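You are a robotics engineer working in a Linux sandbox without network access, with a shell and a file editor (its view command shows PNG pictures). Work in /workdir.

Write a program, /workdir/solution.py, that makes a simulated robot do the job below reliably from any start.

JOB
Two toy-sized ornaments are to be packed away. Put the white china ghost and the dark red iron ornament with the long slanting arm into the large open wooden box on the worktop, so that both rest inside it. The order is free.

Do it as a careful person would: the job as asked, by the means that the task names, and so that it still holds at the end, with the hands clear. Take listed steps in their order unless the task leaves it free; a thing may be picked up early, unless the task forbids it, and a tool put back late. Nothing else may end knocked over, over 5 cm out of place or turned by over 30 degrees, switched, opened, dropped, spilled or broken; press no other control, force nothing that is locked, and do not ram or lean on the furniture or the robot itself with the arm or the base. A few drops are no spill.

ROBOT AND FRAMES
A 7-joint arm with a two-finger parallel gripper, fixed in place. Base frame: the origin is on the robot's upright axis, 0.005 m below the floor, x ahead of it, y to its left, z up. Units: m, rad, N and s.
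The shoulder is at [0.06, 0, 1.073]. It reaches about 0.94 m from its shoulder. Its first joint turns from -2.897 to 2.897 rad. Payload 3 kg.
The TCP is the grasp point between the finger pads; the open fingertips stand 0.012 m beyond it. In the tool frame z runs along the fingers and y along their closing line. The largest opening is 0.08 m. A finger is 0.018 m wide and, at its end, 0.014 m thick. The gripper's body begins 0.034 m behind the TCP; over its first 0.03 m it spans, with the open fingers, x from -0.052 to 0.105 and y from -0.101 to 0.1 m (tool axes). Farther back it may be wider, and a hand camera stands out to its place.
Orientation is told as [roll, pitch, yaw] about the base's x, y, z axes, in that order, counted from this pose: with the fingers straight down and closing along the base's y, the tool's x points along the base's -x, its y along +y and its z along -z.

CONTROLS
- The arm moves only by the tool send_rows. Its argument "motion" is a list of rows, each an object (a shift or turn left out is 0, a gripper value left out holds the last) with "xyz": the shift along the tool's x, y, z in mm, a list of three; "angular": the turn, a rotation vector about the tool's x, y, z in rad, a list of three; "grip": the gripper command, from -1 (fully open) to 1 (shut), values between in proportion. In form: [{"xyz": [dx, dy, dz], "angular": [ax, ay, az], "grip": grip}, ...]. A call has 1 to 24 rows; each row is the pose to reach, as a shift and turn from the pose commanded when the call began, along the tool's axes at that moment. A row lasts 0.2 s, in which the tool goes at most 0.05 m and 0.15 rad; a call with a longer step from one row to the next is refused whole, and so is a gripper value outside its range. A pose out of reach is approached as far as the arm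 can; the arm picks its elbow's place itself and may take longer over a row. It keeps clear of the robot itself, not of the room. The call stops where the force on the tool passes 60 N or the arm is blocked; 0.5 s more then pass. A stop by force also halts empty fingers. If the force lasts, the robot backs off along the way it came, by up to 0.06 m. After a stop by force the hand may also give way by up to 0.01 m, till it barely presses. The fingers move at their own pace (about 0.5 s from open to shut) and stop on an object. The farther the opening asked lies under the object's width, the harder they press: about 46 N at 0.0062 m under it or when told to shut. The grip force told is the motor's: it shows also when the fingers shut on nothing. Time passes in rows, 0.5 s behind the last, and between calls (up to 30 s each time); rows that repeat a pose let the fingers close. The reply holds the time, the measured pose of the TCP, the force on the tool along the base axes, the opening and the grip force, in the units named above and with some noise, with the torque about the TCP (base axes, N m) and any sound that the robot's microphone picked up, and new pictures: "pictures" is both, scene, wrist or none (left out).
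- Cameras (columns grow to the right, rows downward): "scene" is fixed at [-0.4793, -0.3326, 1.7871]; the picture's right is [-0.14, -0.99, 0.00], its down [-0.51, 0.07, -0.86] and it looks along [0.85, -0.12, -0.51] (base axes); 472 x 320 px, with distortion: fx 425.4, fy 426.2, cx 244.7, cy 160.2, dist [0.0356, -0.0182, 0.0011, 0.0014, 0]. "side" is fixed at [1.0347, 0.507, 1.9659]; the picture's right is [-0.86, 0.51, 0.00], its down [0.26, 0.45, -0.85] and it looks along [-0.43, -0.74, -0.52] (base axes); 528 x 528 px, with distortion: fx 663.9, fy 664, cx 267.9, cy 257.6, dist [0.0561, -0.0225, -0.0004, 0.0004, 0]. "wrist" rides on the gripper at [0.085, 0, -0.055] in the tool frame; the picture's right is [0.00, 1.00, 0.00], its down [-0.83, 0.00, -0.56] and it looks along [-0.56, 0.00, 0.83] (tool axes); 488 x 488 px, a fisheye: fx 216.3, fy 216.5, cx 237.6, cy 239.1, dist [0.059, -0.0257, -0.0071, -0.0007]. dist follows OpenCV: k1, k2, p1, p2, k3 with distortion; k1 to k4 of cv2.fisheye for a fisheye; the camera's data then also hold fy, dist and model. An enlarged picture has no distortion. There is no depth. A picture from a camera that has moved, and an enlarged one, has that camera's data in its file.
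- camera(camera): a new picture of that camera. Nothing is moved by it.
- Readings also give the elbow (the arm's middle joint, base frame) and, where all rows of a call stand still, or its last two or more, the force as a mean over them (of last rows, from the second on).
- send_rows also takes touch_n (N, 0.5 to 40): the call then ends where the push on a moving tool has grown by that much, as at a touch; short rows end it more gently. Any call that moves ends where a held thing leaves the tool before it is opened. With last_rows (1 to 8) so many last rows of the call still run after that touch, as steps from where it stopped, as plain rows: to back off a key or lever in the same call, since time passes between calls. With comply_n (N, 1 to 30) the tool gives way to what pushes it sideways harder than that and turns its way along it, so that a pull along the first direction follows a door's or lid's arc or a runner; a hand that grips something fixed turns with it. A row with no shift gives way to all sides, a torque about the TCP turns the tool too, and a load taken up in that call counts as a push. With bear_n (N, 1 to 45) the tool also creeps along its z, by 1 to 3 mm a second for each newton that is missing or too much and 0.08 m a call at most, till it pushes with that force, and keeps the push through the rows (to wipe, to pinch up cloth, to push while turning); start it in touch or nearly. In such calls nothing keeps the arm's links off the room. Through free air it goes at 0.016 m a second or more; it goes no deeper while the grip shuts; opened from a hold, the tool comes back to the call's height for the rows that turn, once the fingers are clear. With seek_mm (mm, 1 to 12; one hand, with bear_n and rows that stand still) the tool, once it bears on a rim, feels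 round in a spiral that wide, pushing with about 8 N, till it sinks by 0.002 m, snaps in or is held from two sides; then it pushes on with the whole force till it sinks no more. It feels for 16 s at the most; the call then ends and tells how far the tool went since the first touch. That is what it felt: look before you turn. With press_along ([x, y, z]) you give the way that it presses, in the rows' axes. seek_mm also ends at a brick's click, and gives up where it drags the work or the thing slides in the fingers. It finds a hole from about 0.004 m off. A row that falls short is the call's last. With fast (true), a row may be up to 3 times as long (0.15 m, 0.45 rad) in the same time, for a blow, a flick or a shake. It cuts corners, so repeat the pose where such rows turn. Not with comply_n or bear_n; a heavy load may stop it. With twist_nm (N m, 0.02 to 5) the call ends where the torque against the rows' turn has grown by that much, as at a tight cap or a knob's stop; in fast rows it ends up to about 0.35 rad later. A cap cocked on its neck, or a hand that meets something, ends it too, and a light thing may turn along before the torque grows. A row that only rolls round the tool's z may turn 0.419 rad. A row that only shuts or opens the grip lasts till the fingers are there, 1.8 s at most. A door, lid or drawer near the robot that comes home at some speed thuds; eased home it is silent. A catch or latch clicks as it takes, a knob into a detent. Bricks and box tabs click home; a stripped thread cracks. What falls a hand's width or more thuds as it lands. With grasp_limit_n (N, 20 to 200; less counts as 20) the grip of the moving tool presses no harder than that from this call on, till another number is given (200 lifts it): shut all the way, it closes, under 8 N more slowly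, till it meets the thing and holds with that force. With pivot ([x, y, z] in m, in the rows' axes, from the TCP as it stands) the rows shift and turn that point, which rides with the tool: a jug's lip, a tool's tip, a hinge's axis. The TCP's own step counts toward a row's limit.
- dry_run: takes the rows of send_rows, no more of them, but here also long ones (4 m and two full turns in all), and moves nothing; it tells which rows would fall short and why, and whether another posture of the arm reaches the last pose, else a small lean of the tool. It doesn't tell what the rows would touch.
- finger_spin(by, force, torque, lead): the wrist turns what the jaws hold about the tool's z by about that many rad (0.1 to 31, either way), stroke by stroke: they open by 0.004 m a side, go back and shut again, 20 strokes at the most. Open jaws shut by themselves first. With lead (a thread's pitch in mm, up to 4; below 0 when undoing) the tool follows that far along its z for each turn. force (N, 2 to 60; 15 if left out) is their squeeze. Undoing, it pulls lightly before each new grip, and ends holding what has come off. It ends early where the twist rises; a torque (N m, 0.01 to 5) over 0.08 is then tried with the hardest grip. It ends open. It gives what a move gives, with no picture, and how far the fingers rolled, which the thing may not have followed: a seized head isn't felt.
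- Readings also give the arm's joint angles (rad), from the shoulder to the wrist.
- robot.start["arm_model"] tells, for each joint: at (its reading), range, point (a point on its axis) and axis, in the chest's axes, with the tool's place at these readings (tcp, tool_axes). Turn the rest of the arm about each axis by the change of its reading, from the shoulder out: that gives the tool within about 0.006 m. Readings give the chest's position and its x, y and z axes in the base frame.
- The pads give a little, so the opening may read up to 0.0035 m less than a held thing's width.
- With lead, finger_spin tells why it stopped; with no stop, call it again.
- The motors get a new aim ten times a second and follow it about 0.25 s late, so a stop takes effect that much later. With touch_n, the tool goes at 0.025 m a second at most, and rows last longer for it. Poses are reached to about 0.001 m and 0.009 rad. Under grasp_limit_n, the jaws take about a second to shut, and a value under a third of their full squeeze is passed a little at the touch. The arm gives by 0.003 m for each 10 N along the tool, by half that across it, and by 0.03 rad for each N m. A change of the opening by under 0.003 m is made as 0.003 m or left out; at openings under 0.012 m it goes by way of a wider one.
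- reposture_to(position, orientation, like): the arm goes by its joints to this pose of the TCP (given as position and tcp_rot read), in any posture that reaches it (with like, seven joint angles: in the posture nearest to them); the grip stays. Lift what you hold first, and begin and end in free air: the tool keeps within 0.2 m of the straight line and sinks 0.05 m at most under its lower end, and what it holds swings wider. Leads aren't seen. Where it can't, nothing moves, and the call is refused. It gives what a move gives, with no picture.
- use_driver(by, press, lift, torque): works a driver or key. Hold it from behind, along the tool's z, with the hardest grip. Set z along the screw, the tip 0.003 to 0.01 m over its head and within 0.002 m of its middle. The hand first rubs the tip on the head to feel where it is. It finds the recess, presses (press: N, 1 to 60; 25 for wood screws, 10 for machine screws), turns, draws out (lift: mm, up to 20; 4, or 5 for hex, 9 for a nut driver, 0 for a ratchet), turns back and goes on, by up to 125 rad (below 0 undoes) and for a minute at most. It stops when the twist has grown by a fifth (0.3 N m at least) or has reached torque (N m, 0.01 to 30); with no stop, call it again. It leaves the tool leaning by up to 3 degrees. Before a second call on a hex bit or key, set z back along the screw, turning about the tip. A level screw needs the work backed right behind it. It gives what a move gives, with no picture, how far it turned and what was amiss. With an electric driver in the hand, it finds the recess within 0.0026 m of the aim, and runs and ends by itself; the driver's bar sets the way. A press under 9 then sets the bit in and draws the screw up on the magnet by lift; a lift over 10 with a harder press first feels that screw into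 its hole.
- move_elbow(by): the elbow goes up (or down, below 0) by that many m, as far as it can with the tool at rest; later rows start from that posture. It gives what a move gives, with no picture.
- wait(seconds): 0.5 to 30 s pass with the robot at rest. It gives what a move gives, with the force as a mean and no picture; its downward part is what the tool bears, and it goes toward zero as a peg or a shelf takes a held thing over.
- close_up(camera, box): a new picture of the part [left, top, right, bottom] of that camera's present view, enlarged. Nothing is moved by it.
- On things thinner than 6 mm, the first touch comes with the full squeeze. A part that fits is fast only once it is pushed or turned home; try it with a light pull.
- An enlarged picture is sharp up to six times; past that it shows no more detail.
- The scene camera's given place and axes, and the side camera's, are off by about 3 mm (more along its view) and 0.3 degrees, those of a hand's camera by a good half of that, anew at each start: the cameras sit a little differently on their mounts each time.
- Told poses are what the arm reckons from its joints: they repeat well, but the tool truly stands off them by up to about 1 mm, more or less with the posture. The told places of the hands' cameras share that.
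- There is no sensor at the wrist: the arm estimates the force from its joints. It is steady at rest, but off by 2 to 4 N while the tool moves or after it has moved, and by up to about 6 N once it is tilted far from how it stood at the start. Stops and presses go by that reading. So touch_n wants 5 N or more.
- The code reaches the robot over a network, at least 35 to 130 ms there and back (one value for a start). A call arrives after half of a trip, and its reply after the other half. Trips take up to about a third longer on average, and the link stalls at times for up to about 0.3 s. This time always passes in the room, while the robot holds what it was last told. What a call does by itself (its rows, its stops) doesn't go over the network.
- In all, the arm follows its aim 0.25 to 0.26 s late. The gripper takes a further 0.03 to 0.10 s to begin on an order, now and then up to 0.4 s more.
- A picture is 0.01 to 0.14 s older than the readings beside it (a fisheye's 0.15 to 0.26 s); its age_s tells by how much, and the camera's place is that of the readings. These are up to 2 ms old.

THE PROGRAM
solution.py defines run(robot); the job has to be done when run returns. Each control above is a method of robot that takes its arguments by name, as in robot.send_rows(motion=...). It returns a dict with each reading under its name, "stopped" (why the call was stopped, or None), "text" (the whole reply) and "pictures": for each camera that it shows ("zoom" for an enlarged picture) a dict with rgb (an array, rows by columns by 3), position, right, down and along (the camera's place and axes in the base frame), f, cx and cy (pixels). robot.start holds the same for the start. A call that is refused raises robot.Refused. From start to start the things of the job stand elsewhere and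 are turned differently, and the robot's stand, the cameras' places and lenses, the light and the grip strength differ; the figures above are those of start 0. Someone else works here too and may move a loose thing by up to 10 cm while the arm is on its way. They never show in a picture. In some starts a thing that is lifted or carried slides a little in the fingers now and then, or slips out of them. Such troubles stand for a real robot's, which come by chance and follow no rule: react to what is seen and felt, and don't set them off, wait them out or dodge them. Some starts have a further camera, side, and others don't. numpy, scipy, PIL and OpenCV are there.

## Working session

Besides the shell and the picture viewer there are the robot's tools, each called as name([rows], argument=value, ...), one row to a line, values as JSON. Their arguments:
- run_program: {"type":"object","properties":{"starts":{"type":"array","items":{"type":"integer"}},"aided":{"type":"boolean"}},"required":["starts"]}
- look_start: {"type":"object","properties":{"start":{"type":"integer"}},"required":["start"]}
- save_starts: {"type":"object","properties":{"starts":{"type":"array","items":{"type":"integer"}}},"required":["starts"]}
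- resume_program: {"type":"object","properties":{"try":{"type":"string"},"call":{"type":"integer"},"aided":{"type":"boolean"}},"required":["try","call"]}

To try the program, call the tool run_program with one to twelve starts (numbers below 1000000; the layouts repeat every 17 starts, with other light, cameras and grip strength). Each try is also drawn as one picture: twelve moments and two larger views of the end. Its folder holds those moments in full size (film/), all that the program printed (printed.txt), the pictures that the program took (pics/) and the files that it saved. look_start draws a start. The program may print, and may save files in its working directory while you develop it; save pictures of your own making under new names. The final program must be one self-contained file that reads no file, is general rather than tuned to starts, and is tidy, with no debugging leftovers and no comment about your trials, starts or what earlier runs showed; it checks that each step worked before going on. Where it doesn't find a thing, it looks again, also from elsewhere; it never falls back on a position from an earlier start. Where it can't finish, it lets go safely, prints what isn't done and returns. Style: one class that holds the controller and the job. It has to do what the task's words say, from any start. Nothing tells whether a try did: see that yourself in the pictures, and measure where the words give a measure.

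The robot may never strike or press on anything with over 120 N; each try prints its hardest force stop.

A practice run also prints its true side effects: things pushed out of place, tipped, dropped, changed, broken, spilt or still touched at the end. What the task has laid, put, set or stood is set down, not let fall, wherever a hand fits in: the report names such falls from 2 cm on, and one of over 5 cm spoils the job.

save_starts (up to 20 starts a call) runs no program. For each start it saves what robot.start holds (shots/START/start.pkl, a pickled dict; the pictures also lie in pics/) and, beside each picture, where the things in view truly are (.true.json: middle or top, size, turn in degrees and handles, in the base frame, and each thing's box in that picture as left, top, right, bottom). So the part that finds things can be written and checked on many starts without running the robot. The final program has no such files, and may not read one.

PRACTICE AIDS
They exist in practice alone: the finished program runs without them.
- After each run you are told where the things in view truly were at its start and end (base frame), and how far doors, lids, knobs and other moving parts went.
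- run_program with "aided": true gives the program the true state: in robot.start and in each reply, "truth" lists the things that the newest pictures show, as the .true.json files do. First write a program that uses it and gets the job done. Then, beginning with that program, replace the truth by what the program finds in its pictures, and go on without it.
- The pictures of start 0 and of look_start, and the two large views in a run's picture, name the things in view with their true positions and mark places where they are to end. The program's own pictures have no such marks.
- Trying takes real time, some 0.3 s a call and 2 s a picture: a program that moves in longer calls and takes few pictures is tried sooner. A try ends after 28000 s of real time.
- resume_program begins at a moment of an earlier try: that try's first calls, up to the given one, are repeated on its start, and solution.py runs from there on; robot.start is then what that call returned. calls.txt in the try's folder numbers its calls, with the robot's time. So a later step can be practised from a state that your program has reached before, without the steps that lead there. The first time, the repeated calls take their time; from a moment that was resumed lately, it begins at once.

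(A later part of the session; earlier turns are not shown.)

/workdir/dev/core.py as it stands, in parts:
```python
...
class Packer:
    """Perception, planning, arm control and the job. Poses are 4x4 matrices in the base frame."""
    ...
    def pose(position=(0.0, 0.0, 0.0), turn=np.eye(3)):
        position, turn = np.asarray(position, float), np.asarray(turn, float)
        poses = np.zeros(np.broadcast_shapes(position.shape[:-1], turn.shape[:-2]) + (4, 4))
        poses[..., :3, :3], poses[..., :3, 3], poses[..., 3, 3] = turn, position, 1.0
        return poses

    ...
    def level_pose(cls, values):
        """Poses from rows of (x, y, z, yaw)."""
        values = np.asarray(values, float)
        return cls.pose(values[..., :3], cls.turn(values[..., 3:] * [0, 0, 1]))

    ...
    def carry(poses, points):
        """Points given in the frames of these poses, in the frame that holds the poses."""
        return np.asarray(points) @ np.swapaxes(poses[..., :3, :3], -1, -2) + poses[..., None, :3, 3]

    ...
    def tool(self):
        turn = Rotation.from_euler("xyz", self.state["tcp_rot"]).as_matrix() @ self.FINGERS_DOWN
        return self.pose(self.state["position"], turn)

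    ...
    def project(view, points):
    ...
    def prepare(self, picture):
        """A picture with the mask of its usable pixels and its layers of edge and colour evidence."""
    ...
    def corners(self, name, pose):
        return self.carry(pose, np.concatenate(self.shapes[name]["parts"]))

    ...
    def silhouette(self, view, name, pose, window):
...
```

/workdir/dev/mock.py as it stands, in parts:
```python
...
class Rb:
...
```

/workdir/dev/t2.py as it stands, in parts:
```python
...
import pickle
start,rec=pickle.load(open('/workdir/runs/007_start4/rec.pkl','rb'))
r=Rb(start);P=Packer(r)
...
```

```bash
cd /workdir; head -75 runs/009_start13/log.txt | cut -c1-150; echo; grep -h -E "LOOK|PICK|PUT|!!" runs/009_start14/log.txt | cut -c1-150 | head -24
```

```text
4.0 call   [0.276, 0.27, 1.406] F [-0.5, 0.0, -0.3] w 0.08 0.0 0.03 
5.0 call   [0.3, 0.272, 1.352] F [-1.4, 1.1, -0.2] w 0.08 0.0 0.015 
6.2 call   [0.319, 0.275, 1.296] F [-2.0, -0.6, 1.0] w 0.08 0.2 0.054 
7.2 call   [0.319, 0.275, 1.296] F [-2.3, -0.5, 1.2] w 0.08 0.0   mean force: [-2.31, -0.48, 1.27]
  LOOK 0: iron q0.66 v1.0 e[18, -30, -33] tilt 106/0 | ghost q0.75 v0.8 e[355, -28, -43] tilt 99/0 | box e[1, 4, 1] tilt 0/0
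PICK iron
10.3 call   [0.37, 0.242, 1.179] F [-1.4, 1.7, 1.3] w 0.08 0.1 0.004 
11.7 call   [0.471, 0.201, 1.134] F [-1.0, 0.4, 1.2] w 0.08 0.1 0.028 
12.8 call   [0.496, 0.163, 1.059] F [-1.5, -1.3, 3.5] w 0.08 0.1 0.053 
13.8 call   [0.496, 0.163, 1.059] F [-1.6, -1.5, 3.5] w 0.08 0.1   mean force: [-1.55, -1.55, 3.49]
  LOOK 1: iron q0.90 v1.0 e[-1, -4, 0] tilt 0/0 | ghost q0.00 v0.0 e[0, 0, 0] tilt 0/0 | box e[1, 4, 1] tilt 0/0
PICK iron
16.7 call   [0.515, 0.185, 1.06] F [-1.4, 0.1, 1.0] w 0.08 0.1 0.004 
17.6 call   [0.534, 0.204, 1.063] F [-2.3, 1.5, 2.5] w 0.08 0.0 0.009 
18.4 call   [0.554, 0.224, 1.067] F [0.4, 1.8, 2.2] w 0.08 0.0 0.019 
19.5 call   [0.554, 0.224, 1.067] F [0.2, 1.5, 2.1] w 0.08 0.1   mean force: [0.15, 1.51, 2.17]
  LOOK 2: iron q0.93 v1.0 e[0, -3, 0] tilt 0/0 | ghost q0.00 v0.0 e[0, 0, 0] tilt 0/0 | box e[1, 4, 1] tilt 0/0
21.0 call 3  [0.565, 0.214, 1.04] F [-0.5, 0.0, 1.9] w 0.08 0.0  
24.0 call 12 10 [0.587, 0.192, 0.989] F [-0.7, 0.5, 1.5] w 0.08 0.1  
25.0 call   [0.586, 0.192, 0.989] F [-1.0, 0.6, 1.5] w 0.08 0.0   mean force: [-0.97, 0.55, 1.54]
  LOOK 3: iron q0.85 v1.0 e[-1, -4, 0] tilt 0/0 | ghost q0.00 v0.0 e[0, 0, 0] tilt 0/0 | box e[1, 4, 1] tilt 0/0
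27.4 call 5  [0.585, 0.195, 0.994] F [-3.4, -0.1, 5.4] w 0.0309 31.0  stopped in row 2: the held thing left the tool; the commanded pose is now the me
29.0 call 5  [0.586, 0.195, 1.037] F [-1.7, 1.0, 0.1] w 0.0339 0.0  
PUT iron
30.8 call   [0.502, 0.264, 1.111] F [0.9, -0.8, 0.8] w 0.0339 0.1 0.014 
32.5 call   [0.306, 0.374, 1.136] F [-0.2, 1.6, 1.8] w 0.0339 0.2 0.028 
33.6 call   [0.261, 0.458, 1.11] F [-0.3, 0.3, 1.9] w 0.0339 0.1 0.049 
34.7 call   [0.262, 0.458, 1.11] F [0.1, 0.3, 2.2] w 0.0339 0.1   mean force: [0.04, 0.25, 2.23]
  LOOK 4: iron q0.01 v0.9 e[-328, 271, 120] tilt 0/0 | ghost q0.00 v0.0 e[0, 0, 0] tilt 0/0 | box e[1, 4, 1] tilt 0/0
35.9 call 1  [0.262, 0.458, 1.11] F [0.0, 0.0, 2.0] w 0.0339 0.0  
38.1 call 8  [0.262, 0.458, 1.025] F [-0.7, 0.4, 2.1] w 0.0339 0.0  
42.6 call 20 5 [0.261, 0.457, 0.985] F [-0.6, 0.6, 2.9] w 0.0339 0.1  
44.2 call 3  [0.261, 0.457, 0.985] F [-0.5, 0.6, 2.8] w 0.08 0.1   mean force: [-0.54, 0.65, 2.84]
46.4 call 8  [0.261, 0.502, 1.064] F [0.3, 0.0, 1.8] w 0.08 0.1  
47.4 call   [0.261, 0.502, 1.063] F [0.4, 0.0, 1.9] w 0.08 0.0   mean force: [0.33, -0.04, 1.91]
  LOOK 5: iron q0.69 v0.8 e[7, -1, 0] tilt 0/0 | ghost q0.00 v0.0 e[0, 0, 0] tilt 0/0 | box e[1, 4, 1] tilt 0/0
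PICK iron
50.4 call   [0.304, 0.478, 1.074] F [-0.1, 0.0, 2.2] w 0.08 0.1 0.068 
52.3 call   [0.398, 0.413, 1.08] F [-1.2, 1.2, 2.1] w 0.08 0.1 0.071 
53.9 call   [0.56, 0.238, 1.058] F [-1.0, 1.2, 0.7] w 0.08 0.0 0.008 
54.9 call   [0.56, 0.238, 1.059] F [-1.2, 0.8, 0.8] w 0.08 0.1   mean force: [-1.18, 0.78, 0.74]
  LOOK 6: iron q0.91 v1.0 e[0, -3, 0] tilt 0/0 | ghost q0.00 v0.0 e[0, 0, 0] tilt 0/0 | box e[1, 4, 1] tilt 0/0
57.2 call 3  [0.571, 0.22, 1.035] F [-1.1, 1.0, 1.1] w 0.08 0.1  
60.2 call 12 10 [0.589, 0.188, 0.99] F [-1.2, 0.1, 2.3] w 0.08 0.0  
61.2 call   [0.588, 0.188, 0.99] F [-1.2, 0.1, 2.2] w 0.08 0.1   mean force: [-1.27, 0.13, 2.28]
  LOOK 7: iron q0.85 v0.9 e[-1, -3, 0] tilt 0/0 | ghost q0.00 v0.0 e[0, 0, 0] tilt 0/0 | box e[1, 4, 1] tilt 0/0
63.9 call 5  [0.588, 0.191, 0.993] F [-1.4, 2.5, 11.0] w 0.0341 43.6   mean force: [-1.6, 2.11, 6.51]
65.5 call 5  [0.588, 0.19, 1.034] F [-0.4, -0.9, -6.9] w 0.0267 46.7  
PUT iron
   !! the iron slipped out of the fingers
67.2 call   [0.539, 0.247, 1.082] F [-0.4, 1.3, 3.5] w 0.0 36.3 0.089 the held thing left the tool; the commanded pose is now the measured one stopped
68.3 call 1  [0.54, 0.245, 1.082] F [0.8, 0.1, 2.2] w 0.08 0.1   mean force: [0.65, 0.16, 2.76]
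70.0 call   [0.46, 0.168, 1.139] F [-0.1, 0.1, 1.3] w 0.08 0.0 0.043 
71.0 call   [0.462, 0.161, 1.145] F [0.0, 0.7, 0.3] w 0.08 0.2 0.042 
72.4 call   [0.414, 0.128, 1.188] F [-1.2, 0.5, -1.2] w 0.08 0.1 0.004 
73.4 call   [0.414, 0.128, 1.188] F [-1.1, 0.3, -0.9] w 0.08 0.1   mean force: [-1.08, 0.34, -0.88]
  LOOK 8: iron q0.93 v1.0 e[-1, -2, 0] tilt 0/0 | ghost q0.00 v0.0 e[0, 0, 0] tilt 0/0 | box e[0, -1, 1] tilt 0/0
PICK iron
78.5 call   [0.431, 0.149, 1.174] F [-1.7, 0.0, -0.1] w 0.08 0.1 0.018 
79.8 call   [0.485, 0.179, 1.126] F [-0.9, 0.2, -0.2] w 0.08 0.1 0.034 
81.0 call   [0.536, 0.219, 1.079] F [-1.8, 0.0, -1.4] w 0.08 0.1 0.02 
82.0 call   [0.536, 0.219, 1.079] F [-1.9, 0.0, -1.1] w 0.08 0.0   mean force: [-1.95, 0.03, -1.1]
  LOOK 9: iron q0.96 v1.0 e[-1, -1, 0] tilt 0/0 | ghost q0.00 v0.0 e[0, 0, 0] tilt 0/0 | box e[0, -1, 1] tilt 0/0
83.6 call 3  [0.538, 0.219, 1.049] F [0.2, 0.5, 0.0] w 0.08 0.0  
86.5 call 12 10 [0.539, 0.221, 0.988] F [-0.1, -0.3, 1.4] w 0.08 0.0  
87.6 call   [0.539, 0.221, 0.989] F [-0.2, -0.2, 1.4] w 0.08 0.0   mean force: [-0.14, -0.2, 1.33]
  LOOK 10: iron q0.89 v0.9 e[-5, -1, 0] tilt 0/0 | ghost q0.00 v0.0 e[0, 0, 0] tilt 0/0 | box e[0, -1, 1] tilt 0/0
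90.0 call 5  [0.538, 0.222, 0.989] F [-0.5, -0.4, 1.4] w 0.0268 47.1   mean force: [-0.79, -0.83, 1.64]
91.5 call 5  [0.539, 0.222, 1.034] F [-1.7, -0.8, -8.5] w 0.0268 46.7  
PUT iron
   !! the iron slipped out of the fingers
93.2 call   [0.469, 0.304, 1.105] F [-1.3, 0.4, 2.6] w 0.0 32.8 0.115 the held thing left the tool; the commanded pose is now the measured one stopped
94.3 call 1  [0.471, 0.302, 1.101] F [-0.1, 0.6, 1.2] w 0.08 0.1   mean force: [-0.05, 0.58, 1.09]
95.5 call   [0.469, 0.251, 1.104] F [-0.5, 0.5, 0.9] w 0.08 0.2 0.008 
96.8 call   [0.474, 0.17, 1.171] F [1.3, 0.2, -0.8] w 0.08 0.1 0.008 

  LOOK 0: iron q0.88 v1.0 e[1, -2, -2] tilt 0/0 | ghost q0.00 v0.0 e[464, -77, -346] tilt 99/0 | box e[0, -5, -2] tilt 0/0
PICK iron
  LOOK 1: iron q0.93 v1.0 e[1, -4, -2] tilt 0/0 | ghost q0.00 v0.0 e[0, 0, 0] tilt 0/0 | box e[0, -5, -2] tilt 0/0
  LOOK 2: iron q0.87 v0.9 e[2, -3, -2] tilt 0/0 | ghost q0.00 v0.0 e[0, 0, 0] tilt 0/0 | box e[0, -5, -2] tilt 0/0
PUT iron
  LOOK 3: iron q0.74 v1.0 e[12, 3, -19] tilt 10/18 | ghost q0.00 v0.0 e[0, 0, 0] tilt 0/0 | box e[0, -5, -2] tilt 0/0
  LOOK 4: iron q0.74 v1.0 e[10, 5, -26] tilt 2/21 | ghost q0.00 v0.0 e[0, 0, 0] tilt 0/0 | box e[0, -5, -2] tilt 0/0
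  LOOK 5: iron q0.85 v1.0 e[1, 1, -1] tilt 0/0 | ghost q0.00 v0.0 e[0, 0, 0] tilt 0/0 | box e[0, -5, -2] tilt 0/0
PICK ghost
  LOOK 6: iron q0.55 v0.1 e[0, 0, 0] tilt 0/0 | ghost q0.94 v1.0 e[0, -2, -2] tilt 0/0 | box e[0, -5, -2] tilt 0/0
  LOOK 7: iron q0.00 v0.0 e[0, 0, 0] tilt 0/0 | ghost q0.89 v1.0 e[1, -1, -2] tilt 0/0 | box e[0, -5, -2] tilt 0/0
PUT ghost
  LOOK 8: iron q0.86 v0.8 e[-3, -1, -1] tilt 0/0 | ghost q0.88 v1.0 e[1, 11, -1] tilt 23/1 | box e[0, -5, -2] tilt 0/0
  LOOK 9: iron q0.72 v0.1 e[0, 0, 0] tilt 0/0 | ghost q0.60 v1.0 e[1, 51, 4] tilt 67/23 | box e[0, -5, -2] tilt 0/0
PUT ghost
PUT ghost
PUT ghost
PUT ghost
PUT ghost
PUT ghost
PUT ghost
PUT ghost
PUT ghost
PUT ghost
```

```bash
cd /workdir; head -45 runs/009_start10/log.txt | cut -c1-150; for d in runs/008_* runs/009_*; do echo $d $(grep -B1 -E "^PUT" $d/log.txt | grep call | sed -E 's/.*F (\[[^]]*\]) w ([0-9.]+) ([0-9.]+).*/\1 \2 \3/'); done
```

```text
3.4 call   [0.183, -0.423, 1.375] F [0.8, -0.6, 0.4] w 0.08 0.1 0.022 
4.3 call   [0.237, -0.438, 1.337] F [0.3, -0.8, -0.5] w 0.08 0.1 0.041 
5.3 call   [0.289, -0.444, 1.297] F [2.2, 0.5, 1.3] w 0.08 0.0 0.054 
6.4 call   [0.288, -0.444, 1.297] F [2.4, 0.6, 1.4] w 0.08 0.1   mean force: [2.36, 0.62, 1.33]
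  LOOK 0: iron q0.83 v1.0 e[2, 1, -1] tilt 0/0 | ghost q0.77 v0.8 e[-187, 201, -344] tilt 99/0 | box e[0, -3, 0] tilt 0/0
PICK iron
10.0 call   [0.325, -0.332, 1.185] F [1.0, 0.5, 0.5] w 0.08 0.1 0.014 
11.1 call   [0.362, -0.297, 1.143] F [0.5, 0.3, 1.3] w 0.08 0.0 0.026 
13.1 call   [0.472, -0.256, 1.075] F [1.2, -1.0, 0.5] w 0.08 0.1 0.031 
14.2 call   [0.472, -0.256, 1.075] F [1.1, -1.0, 0.6] w 0.08 0.1   mean force: [1.09, -1.0, 0.55]
  LOOK 1: iron q0.92 v1.0 e[1, 0, -1] tilt 0/0 | ghost q0.00 v0.0 e[0, 0, 0] tilt 0/0 | box e[0, -3, 0] tilt 0/0
16.5 call 3  [0.464, -0.257, 1.047] F [0.7, -1.6, 1.7] w 0.08 0.1  
19.2 call 13 10 [0.451, -0.261, 1.014] F [0.3, 0.5, 0.7] w 0.08 0.0  stopped in row 10: the force on the tool changed by as much as was asked; the com
PICK iron
21.5 call   [0.458, -0.254, 1.088] F [1.2, -0.3, -1.4] w 0.08 0.0 0.007 
22.4 call   [0.454, -0.243, 1.096] F [0.7, 0.3, -1.1] w 0.08 0.0 0.022 
23.5 call   [0.47, -0.247, 1.075] F [0.9, -1.1, 1.8] w 0.08 0.0 0.011 
24.6 call   [0.47, -0.247, 1.075] F [0.9, -1.1, 1.6] w 0.08 0.0   mean force: [0.96, -1.16, 1.54]
  LOOK 2: iron q0.91 v1.0 e[-1, 1, -1] tilt 0/0 | ghost q0.00 v0.0 e[0, 0, 0] tilt 0/0 | box e[0, -3, 0] tilt 0/0
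PICK iron
27.0 call   [0.455, -0.24, 1.075] F [1.5, -1.9, 0.9] w 0.08 0.1 0.007 
27.9 call   [0.44, -0.233, 1.076] F [1.3, -1.3, -0.3] w 0.08 0.1 0.01 
28.7 call   [0.425, -0.225, 1.075] F [2.5, -2.5, -0.3] w 0.08 0.0 0.018 
29.8 call   [0.425, -0.225, 1.075] F [2.6, -2.5, -0.3] w 0.08 0.0   mean force: [2.61, -2.44, -0.22]
  LOOK 3: iron q0.91 v1.0 e[-1, 1, -1] tilt 0/0 | ghost q0.00 v0.0 e[0, 0, 0] tilt 0/0 | box e[0, -3, 0] tilt 0/0
31.4 call 3  [0.413, -0.228, 1.047] F [0.9, -1.2, 0.5] w 0.08 0.1  
34.4 call 12 10 [0.393, -0.234, 0.991] F [0.0, -0.8, 2.3] w 0.08 0.1  
35.5 call   [0.393, -0.234, 0.991] F [0.0, -0.9, 2.2] w 0.08 0.1   mean force: [0.07, -0.93, 2.21]
  LOOK 4: iron q0.87 v0.9 e[2, 2, -1] tilt 0/0 | ghost q0.00 v0.0 e[0, 0, 0] tilt 0/0 | box e[0, -3, 0] tilt 0/0
42.6 call 5  [0.393, -0.234, 0.992] F [-0.4, -0.8, 2.7] w 0.0272 19.2   mean force: [-0.05, -1.08, 2.46]
   !! the iron slipped out of the fingers
44.2 call 5  [0.394, -0.234, 1.037] F [1.8, -1.0, -0.7] w 0.0 14.1  stopped in row 5: the held thing left the tool; the commanded pose is now the meas
45.4 call 1  [0.394, -0.234, 1.037] F [1.7, -0.9, -0.7] w 0.08 0.0   mean force: [1.75, -0.96, -0.66]
47.0 call   [0.39, -0.238, 1.087] F [0.7, 0.6, -0.5] w 0.08 0.1 0.01 
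48.4 call   [0.383, -0.238, 1.138] F [1.3, 0.6, -1.9] w 0.08 0.0 0.016 
49.8 call   [0.372, -0.233, 1.19] F [1.8, -1.2, 0.8] w 0.08 0.0 0.003 
50.9 call   [0.372, -0.233, 1.189] F [1.4, -1.4, 0.5] w 0.08 0.0   mean force: [1.38, -1.43, 0.5]
  LOOK 5: iron q0.95 v1.0 e[0, -3, -1] tilt 0/0 | ghost q0.00 v0.0 e[0, 0, 0] tilt 0/0 | box e[0, -3, 0] tilt 0/0
PICK iron
54.4 call   [0.391, -0.231, 1.149] F [0.4, -0.1, 2.1] w 0.08 0.0 0.043 
55.8 call   [0.407, -0.226, 1.112] F [-0.3, -0.6, 0.7] w 0.08 0.0 0.051 
57.2 call   [0.423, -0.218, 1.075] F [1.6, -0.3, 1.6] w 0.08 0.0 0.031 
58.3 call   [0.423, -0.218, 1.075] F [1.4, -0.2, 1.6] w 0.08 0.0   mean force: [1.35, -0.14, 1.64]
  LOOK 6: iron q0.91 v1.0 e[0, 0, -1] tilt 0/0 | ghost q0.00 v0.0 e[0, 0, 0] tilt 0/0 | box e[0, -3, 0] tilt 0/0
59.9 call 3  [0.412, -0.223, 1.047] F [1.6, 0.4, 2.7] w 0.08 0.0  
runs/008_start0 [1.6, 0.1, -2.7] 0.0267 45.7 [0.9, 0.4, 0.5] 0.0418 44.5
runs/008_start1 [1.1, -0.1, -4.0] 0.0265 37.6 [0.9, -0.5, -1.2] 0.0417 38.8
runs/008_start2 [1.6, 1.1, -6.7] 0.0269 30.5 [2.4, -0.8, -1.8] 0.0422 31.5
runs/008_start3 [2.2, 0.1, -7.9] 0.0275 44.5 [0.0, -0.3, -1.1] 0.0423 44.7
runs/008_start4 [-1.3, -1.3, -6.8] 0.0266 66.9 [0.5, -3.8, -1.8] 0.0422 66.0
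runs/008_start5 [-1.8, -3.5, -2.0] 0.0265 65.1 [-0.8, -1.5, 2.0] 0.0418 63.8
runs/009_start10 [0.2, -0.9, -5.4] 0.0269 20.1 [1.5, 0.2, -2.7] 0.0429 19.5
runs/009_start11 [0.6, -0.8, -6.9] 0.0268 27.9 [-1.8, 2.9, -5.6] 0.0418 27.7
runs/009_start12 [1.7, 0.0, -4.5] 0.0265 32.6 [-0.1, 0.3, 0.2] 0.0417 32.8
runs/009_start13 [-1.7, 1.0, 0.1] 0.0339 0.0 [-0.4, -0.9, -6.9] 0.0267 46.7 [-1.7, -0.8, -8.5] 0.0268 46.7
runs/009_start14 [0.9, -1.1, -6.3] 0.0266 63.7 [0.1, 2.9, -2.0] 0.0421 63.1
runs/009_start15 [0.2, 0.2, -4.6] 0.0266 47.8 [-0.3, 0.4, -0.8] 0.0422 49.0
runs/009_start16 [-0.7, -0.5, -3.2] 0.027 33.5 [-2.2, -1.9, -2.8] 0.0426 33.4
runs/009_start6 [1.0, -0.4, -9.9] 0.0267 39.4 [-1.5, 0.5, -3.9] 0.0418 39.2
runs/009_start7 [0.9, 0.1, -4.5] 0.0266 33.4 [-2.6, 0.5, -1.3] 0.0423 33.2 [0.6, -0.7, -2.9] 0.0418 32.5
runs/009_start8 [0.1, -1.1, -6.1] 0.0269 28.3 [-0.7, 2.1, -0.4] 0.0424 28.7
runs/009_start9 [-0.7, 0.4, -7.5] 0.0263 62.0 [-0.6, -0.5, -5.0] 0.0421 61.5
```

View /workdir/runs/009_start13/film.png

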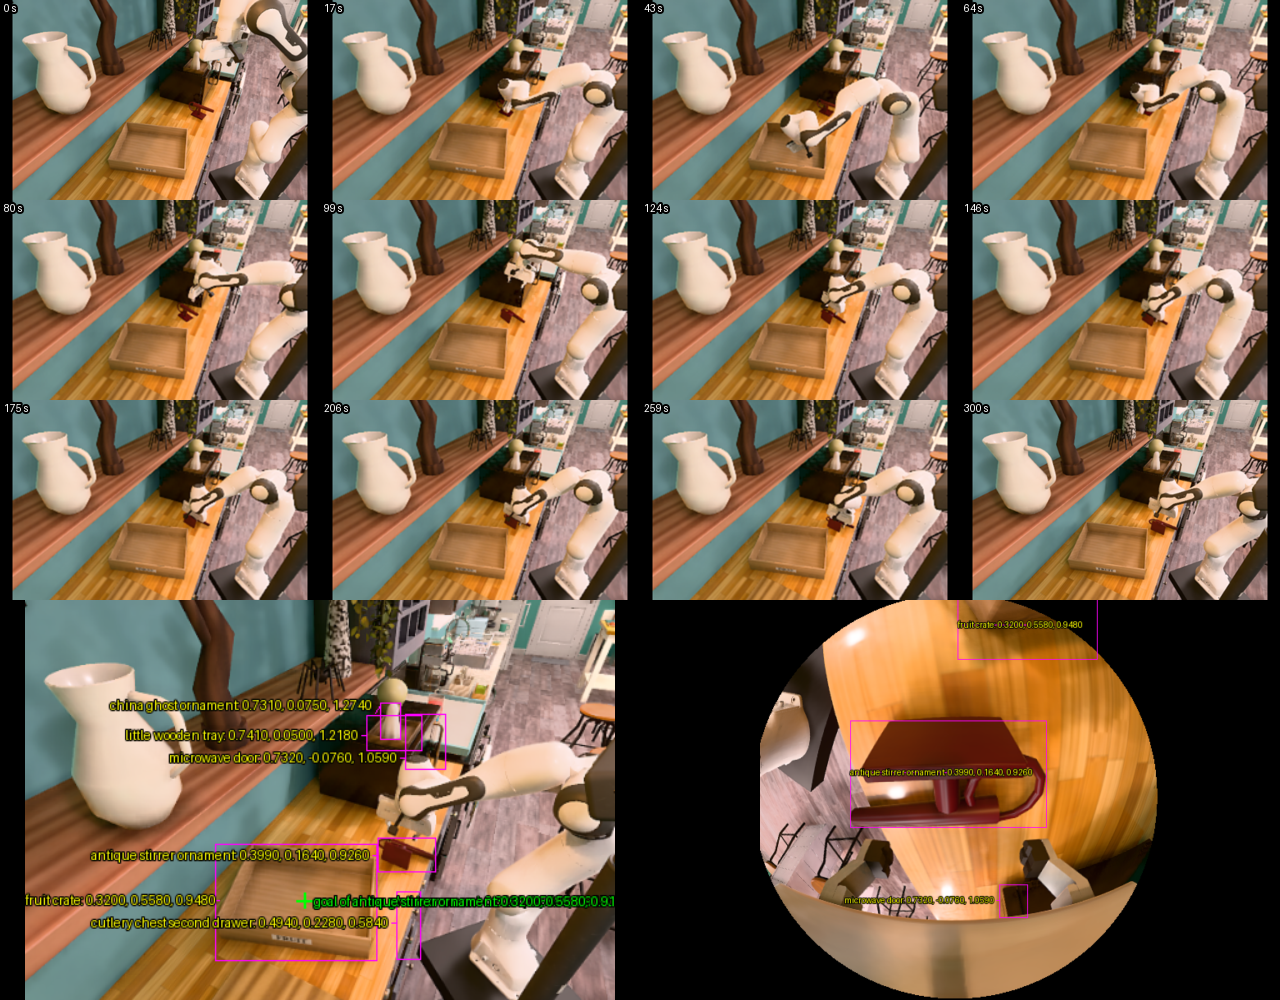

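```bash
cd /workdir/dev; export OMP_NUM_THREADS=1 OPENBLAS_NUM_THREADS=1; cat > data.py <<'EOF'
import glob,pickle,re,sys,time,numpy as np,cv2
from core import Packer
from mock import Rb
np.set_printoptions(precision=3,suppress=True,linewidth=200)
KEY={'iron':'antique','ghost':'china','box':'fruit'}
CEN={"iron": (0.0085, 0, 0.054), "ghost": (0, 0, 0.065), 'box': (0, 0, 0.045)}
def runs(pat='00[89]'):
    ds=sorted(glob.glob(f'/workdir/runs/{pat}_start*'),key=lambda d:(d.split('/')[-1][:3],int(d.split('start')[-1])))
    return [d for d in ds if glob.glob(d+'/rec.pkl')]
def load(d,cls=Packer):
    start,rec=pickle.load(open(d+'/rec.pkl','rb'))
    P=cls(Rb(start)); return P,start,rec
def tr(r,name):
    t=[t for t in r['truth'] or [] if t['name'].startswith(KEY[name])]
    return t[0] if t else None
def tpose(t):
    P=Packer
    if t['name'].startswith('antique'):
        return P.level_pose([*t['centre'][:2],t['centre'][2]-0.0542,np.radians(t['yaw']-90)])@P.pose((-0.0085,0,0))
    return P.level_pose([*t['centre'][:2],t['centre'][2]-t['size'][2]/2,np.radians(t['yaw'])])
def at(P,r):
    P.state=r['state'];P.kitchen=r['kitchen'].copy();P.box=r['box'].copy();P.held=r['held'];P.hold=r['hold0'];P.things=dict(r['before'])
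    return P.prepare(r['pic'])
def err(name,p,t): return (Packer.carry(p,[CEN[name]])[0]-t['centre'])*1000
def outline(P,v,name,p,im,col):
    m=P.silhouette(v,name,p,(slice(0,im.shape[0]),slice(0,im.shape[1])))
    cs,_=cv2.findContours(m,cv2.RETR_LIST,cv2.CHAIN_APPROX_NONE); cv2.drawContours(im,cs,-1,col,1)
def crop(P,v,name,p,ims,size=240):
    px=P.project(v,P.corners(name,p)); c=(px.min(0)+px.max(0))/2; h=np.ptp(px,axis=0).max()/2*1.2+4
    M=np.array([[size/2/h,0,size/2-c[0]*size/2/h],[0,size/2/h,size/2-c[1]*size/2/h]])
    return np.hstack([cv2.warpAffine(i,M,(size,size),flags=cv2.INTER_CUBIC) for i in ims])
def ev(v,name): return np.repeat(((v[name]+1)*127).astype(np.uint8)[...,None],3,-1)
def sheet(tiles,cols,path):
    tiles=list(tiles)
    while len(tiles)%cols: tiles.append(tiles[0]*0)
    cv2.imwrite(path,np.vstack([np.hstack(tiles[i:i+cols]) for i in range(0,len(tiles),cols)])[...,::-1])
def label(t,s): 
    t=t.copy(); cv2.putText(t,s,(3,14),0,0.45,(255,255,0),1); return t
EOF
cat > t3.py <<'EOF'
from data import *
for name in ('ghost','iron'):
  tiles=[]
  for d in runs():
    P,start,rec=load(d)
    for k,r in enumerate(rec):
        t=tr(r,name)
        if not t or t['tilt'] or r['held']==name: continue
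        p=tpose(t); dist=np.linalg.norm(t['centre']-np.array(r['pic']['position']))
        if 0.15<dist<0.26:
            v=at(P,r); im=v['rgb'].copy(); outline(P,v,name,p,im,(0,255,0))
            tiles.append(label(crop(P,v,name,p,[im,ev(v,name)]),f"{d.split('start')[-1]}:{k} {dist:.2f}")); break
  sheet(tiles,3,f'/workdir/viz/{name}.png')
EOF
python3 t3.py
```

```text
(no output)
```

View /workdir/viz/ghost.png

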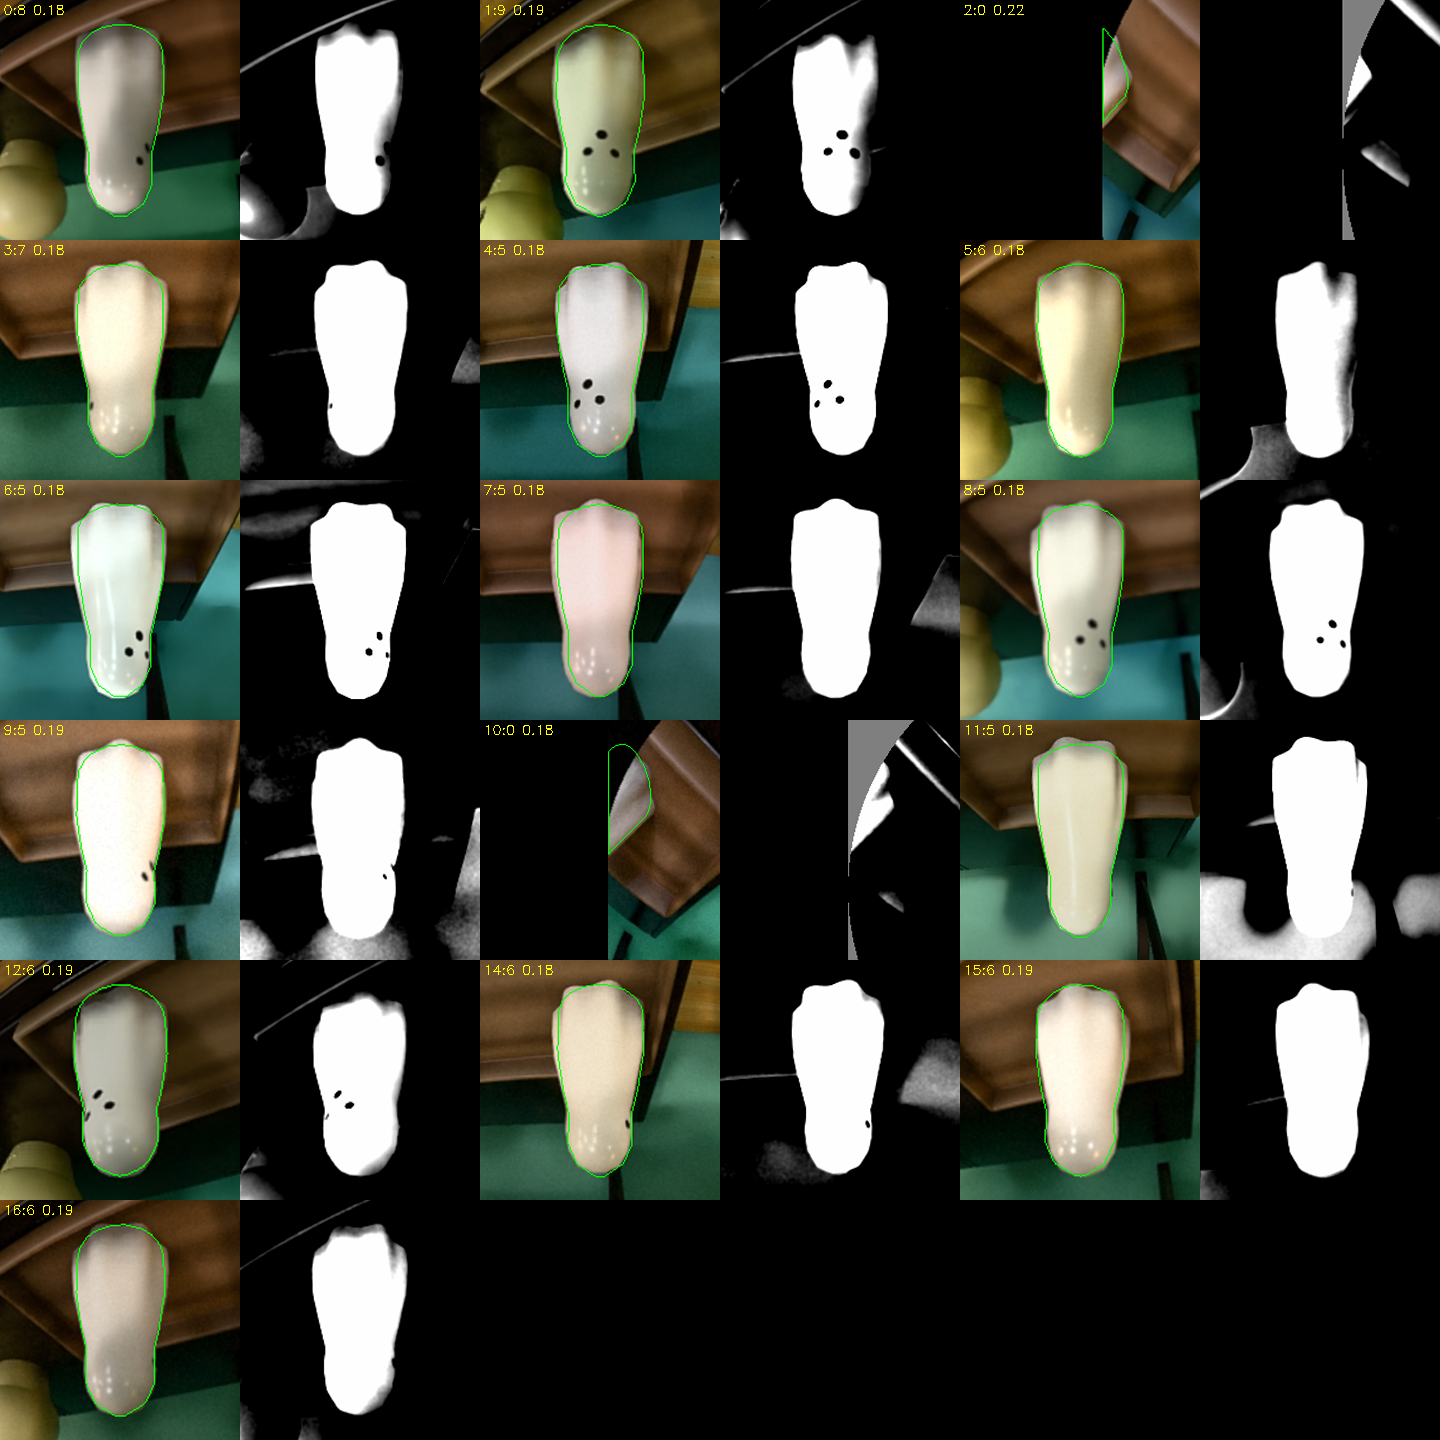

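View /workdir/viz/iron.png

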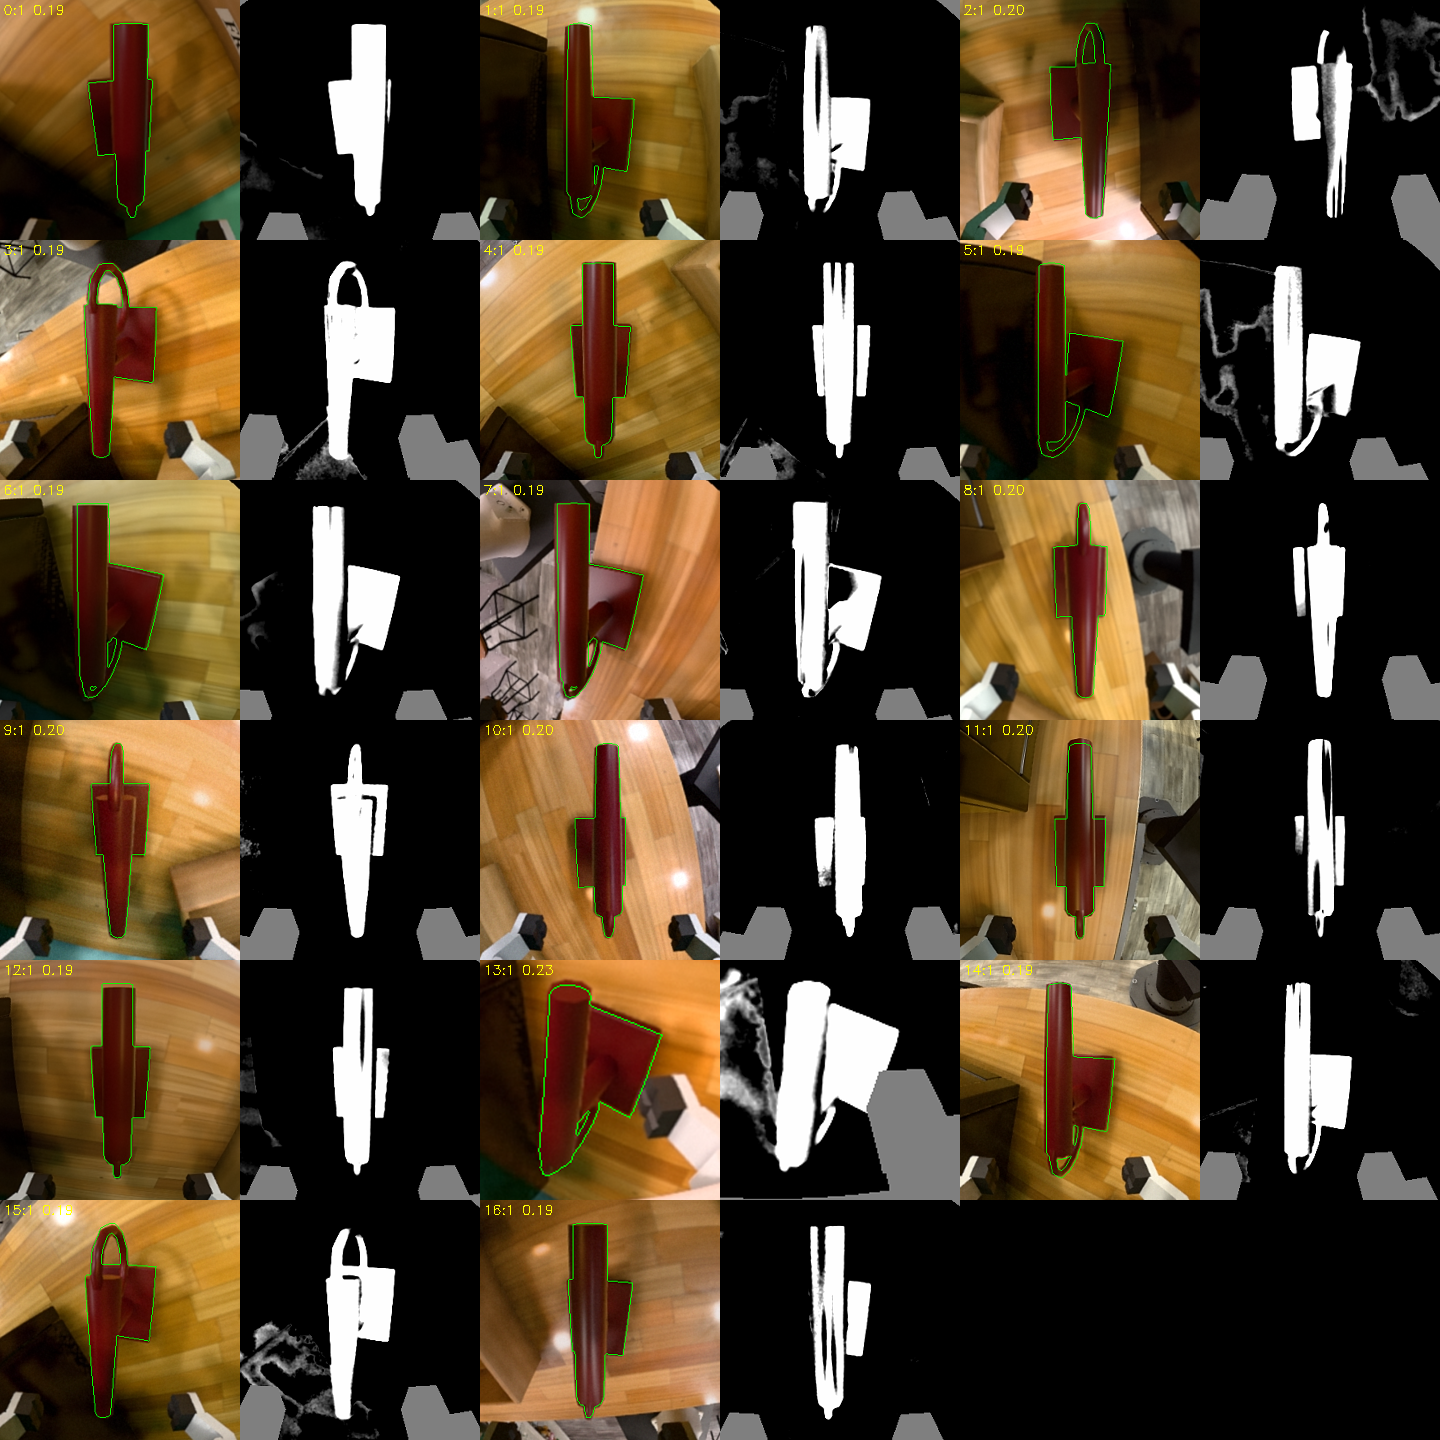

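```bash
cd /workdir/dev; export OMP_NUM_THREADS=1 OPENBLAS_NUM_THREADS=1; cat > t4.py <<'EOF'
from data import *
for name in ('ghost','iron'):
  tiles=[]
  for d in runs():
    P,start,rec=load(d)
    for k,r in enumerate(rec):
        t=tr(r,name)
        if not t or r['held']!=name: continue
        v=at(P,r); im=v['rgb'].copy(); p=P.tool()@r['hold0']; outline(P,v,name,p,im,(0,255,0)); outline(P,v,name,r['things'][name],im,(0,128,255))
        print(name,d[-8:],k,'prior',err(name,p,t).round(),'fit',err(name,r['things'][name],t).round(),'tilt prior %.0f fit %.0f true'%(np.degrees(np.arccos(p[2,2])),np.degrees(np.arccos(r['things'][name][2,2]))),t['tilt'],r['state']['width'],'lean %.0f'%np.degrees(np.arccos(-P.tool()[2,2])))
        tiles.append(label(im[0:400,110:370],f"{d.split('start')[-1]}:{k} tilt {t['tilt']}")); break
  sheet(tiles,6,f'/workdir/viz/{name}.png')
EOF
python3 t4.py
```

```text
ghost 8_start0 13 prior [1. 1. 5.] fit [ 9.  1. -3.] tilt prior 0 fit 12 true 1 0.0405 lean 39
ghost 8_start1 11 prior [-0. -2.  4.] fit [ 4. 15. -7.] tilt prior 0 fit 25 true 4 0.0406 lean 30
ghost 8_start2 7 prior [-1. -1.  0.] fit [ 1.  8. -1.] tilt prior 0 fit 17 true 0 0.0422 lean 48
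ghost 8_start3 9 prior [-1.  1. -1.] fit [-1.  1. -1.] tilt prior 0 fit 0 true 0 0.0423 lean 39
ghost 8_start4 7 prior [-1. -0.  6.] fit [4. 8. 0.] tilt prior 0 fit 22 true 0 0.0406 lean 39
ghost 8_start5 8 prior [-0. -0. -1.] fit [-17. -10. -13.] tilt prior 0 fit 13 true 0 0.0418 lean 39
ghost 9_start6 7 prior [ 0. -0. -0.] fit [ 1. -1.  6.] tilt prior 0 fit 8 true 0 0.0418 lean 48
ghost 9_start7 10 prior [-1. -2.  4.] fit [-5. -6. -8.] tilt prior 0 fit 10 true 1 0.0406 lean 21
ghost 9_start8 7 prior [-0.  0.  1.] fit [7. 4. 1.] tilt prior 0 fit 19 true 0 0.0424 lean 39
ghost 9_start9 7 prior [ 1. -1. -1.] fit [ 1. -3.  4.] tilt prior 0 fit 3 true 0 0.0421 lean 30
ghost _start10 12 prior [ 1. -0.  0.] fit [9. 5. 2.] tilt prior 0 fit 19 true 0 0.0422 lean 39
ghost _start11 7 prior [ 1. -1.  1.] fit [1. 0. 3.] tilt prior 0 fit 14 true 0 0.0418 lean 48
ghost _start12 8 prior [ 0.  0. -2.] fit [  0.  -6. -12.] tilt prior 0 fit 12 true 0 0.0417 lean 21
ghost _start14 8 prior [ 1. -0. -0.] fit [ 1. 11. -1.] tilt prior 0 fit 23 true 1 0.0421 lean 39
ghost _start15 8 prior [-0. -1. -1.] fit [-0. 10. -2.] tilt prior 0 fit 16 true 0 0.0422 lean 30
ghost _start16 8 prior [ 1. -0. -1.] fit [12.  3.  1.] tilt prior 0 fit 29 true 0 0.0426 lean 30
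iron 8_start0 6 prior [ 1.  1. -0.] fit [ -3.   2. -10.] tilt prior 0 fit 7 true 0 0.0266 lean 12
iron 8_start1 6 prior [-1. 16. 12.] fit [ 13. -17. -34.] tilt prior 0 fit 5 true 13 0.0265 lean 39
iron 8_start2 3 prior [-5.  3.  2.] fit [-5.  3.  2.] tilt prior 0 fit 0 true 9 0.0269 lean 21
iron 8_start3 3 prior [-9.  3.  3.] fit [  7. -18. -38.] tilt prior 0 fit 23 true 13 0.0275 lean 30
iron 8_start4 3 prior [ 0. -0.  0.] fit [-18.  15.  -9.] tilt prior 0 fit 8 true 1 0.0266 lean 3
iron 8_start5 3 prior [-4. 18.  5.] fit [  9.  -3. -26.] tilt prior 0 fit 3 true 24 0.0265 lean 39
iron 9_start6 3 prior [-12.   4.   4.] fit [ -6.  -6. -13.] tilt prior 0 fit 9 true 19 0.0267 lean 30
iron 9_start7 3 prior [ -8. -10.   4.] fit [  4.  -9. -13.] tilt prior 0 fit 6 true 18 0.0265 lean 30
iron 9_start8 3 prior [-1. -1.  6.] fit [ -1.  -3. -25.] tilt prior 0 fit 3 true 3 0.0267 lean 12
iron 9_start9 3 prior [ 1.  1. -0.] fit [ 1.  2. -2.] tilt prior 0 fit 0 true 0 0.0263 lean 3
iron _start10 8 prior [ 0. -0. -1.] fit [-1.  0. -1.] tilt prior 0 fit 0 true 0 0.0269 lean 21
iron _start11 3 prior [ 0.  0. -0.] fit [ 0.  0. -0.] tilt prior 0 fit 0 true 0 0.0268 lean 21
iron _start12 3 prior [ 0.  1. -0.] fit [  7. -34. -20.] tilt prior 0 fit 10 true 1 0.0265 lean 3
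iron _start13 4 prior [-328.  271.  120.] fit [-328.  271.  120.] tilt prior 0 fit 0 true 0 0.0339 lean 30
iron _start14 3 prior [  3. -12.   4.] fit [ 12.   3. -19.] tilt prior 0 fit 10 true 18 0.0266 lean 30
iron _start15 3 prior [-8.  1.  1.] fit [  5. -20. -46.] tilt prior 0 fit 35 true 13 0.0266 lean 21
iron _start16 3 prior [1. 1. 1.] fit [ -5. -12. -18.] tilt prior 0 fit 15 true 0 0.0268 lean 12
```

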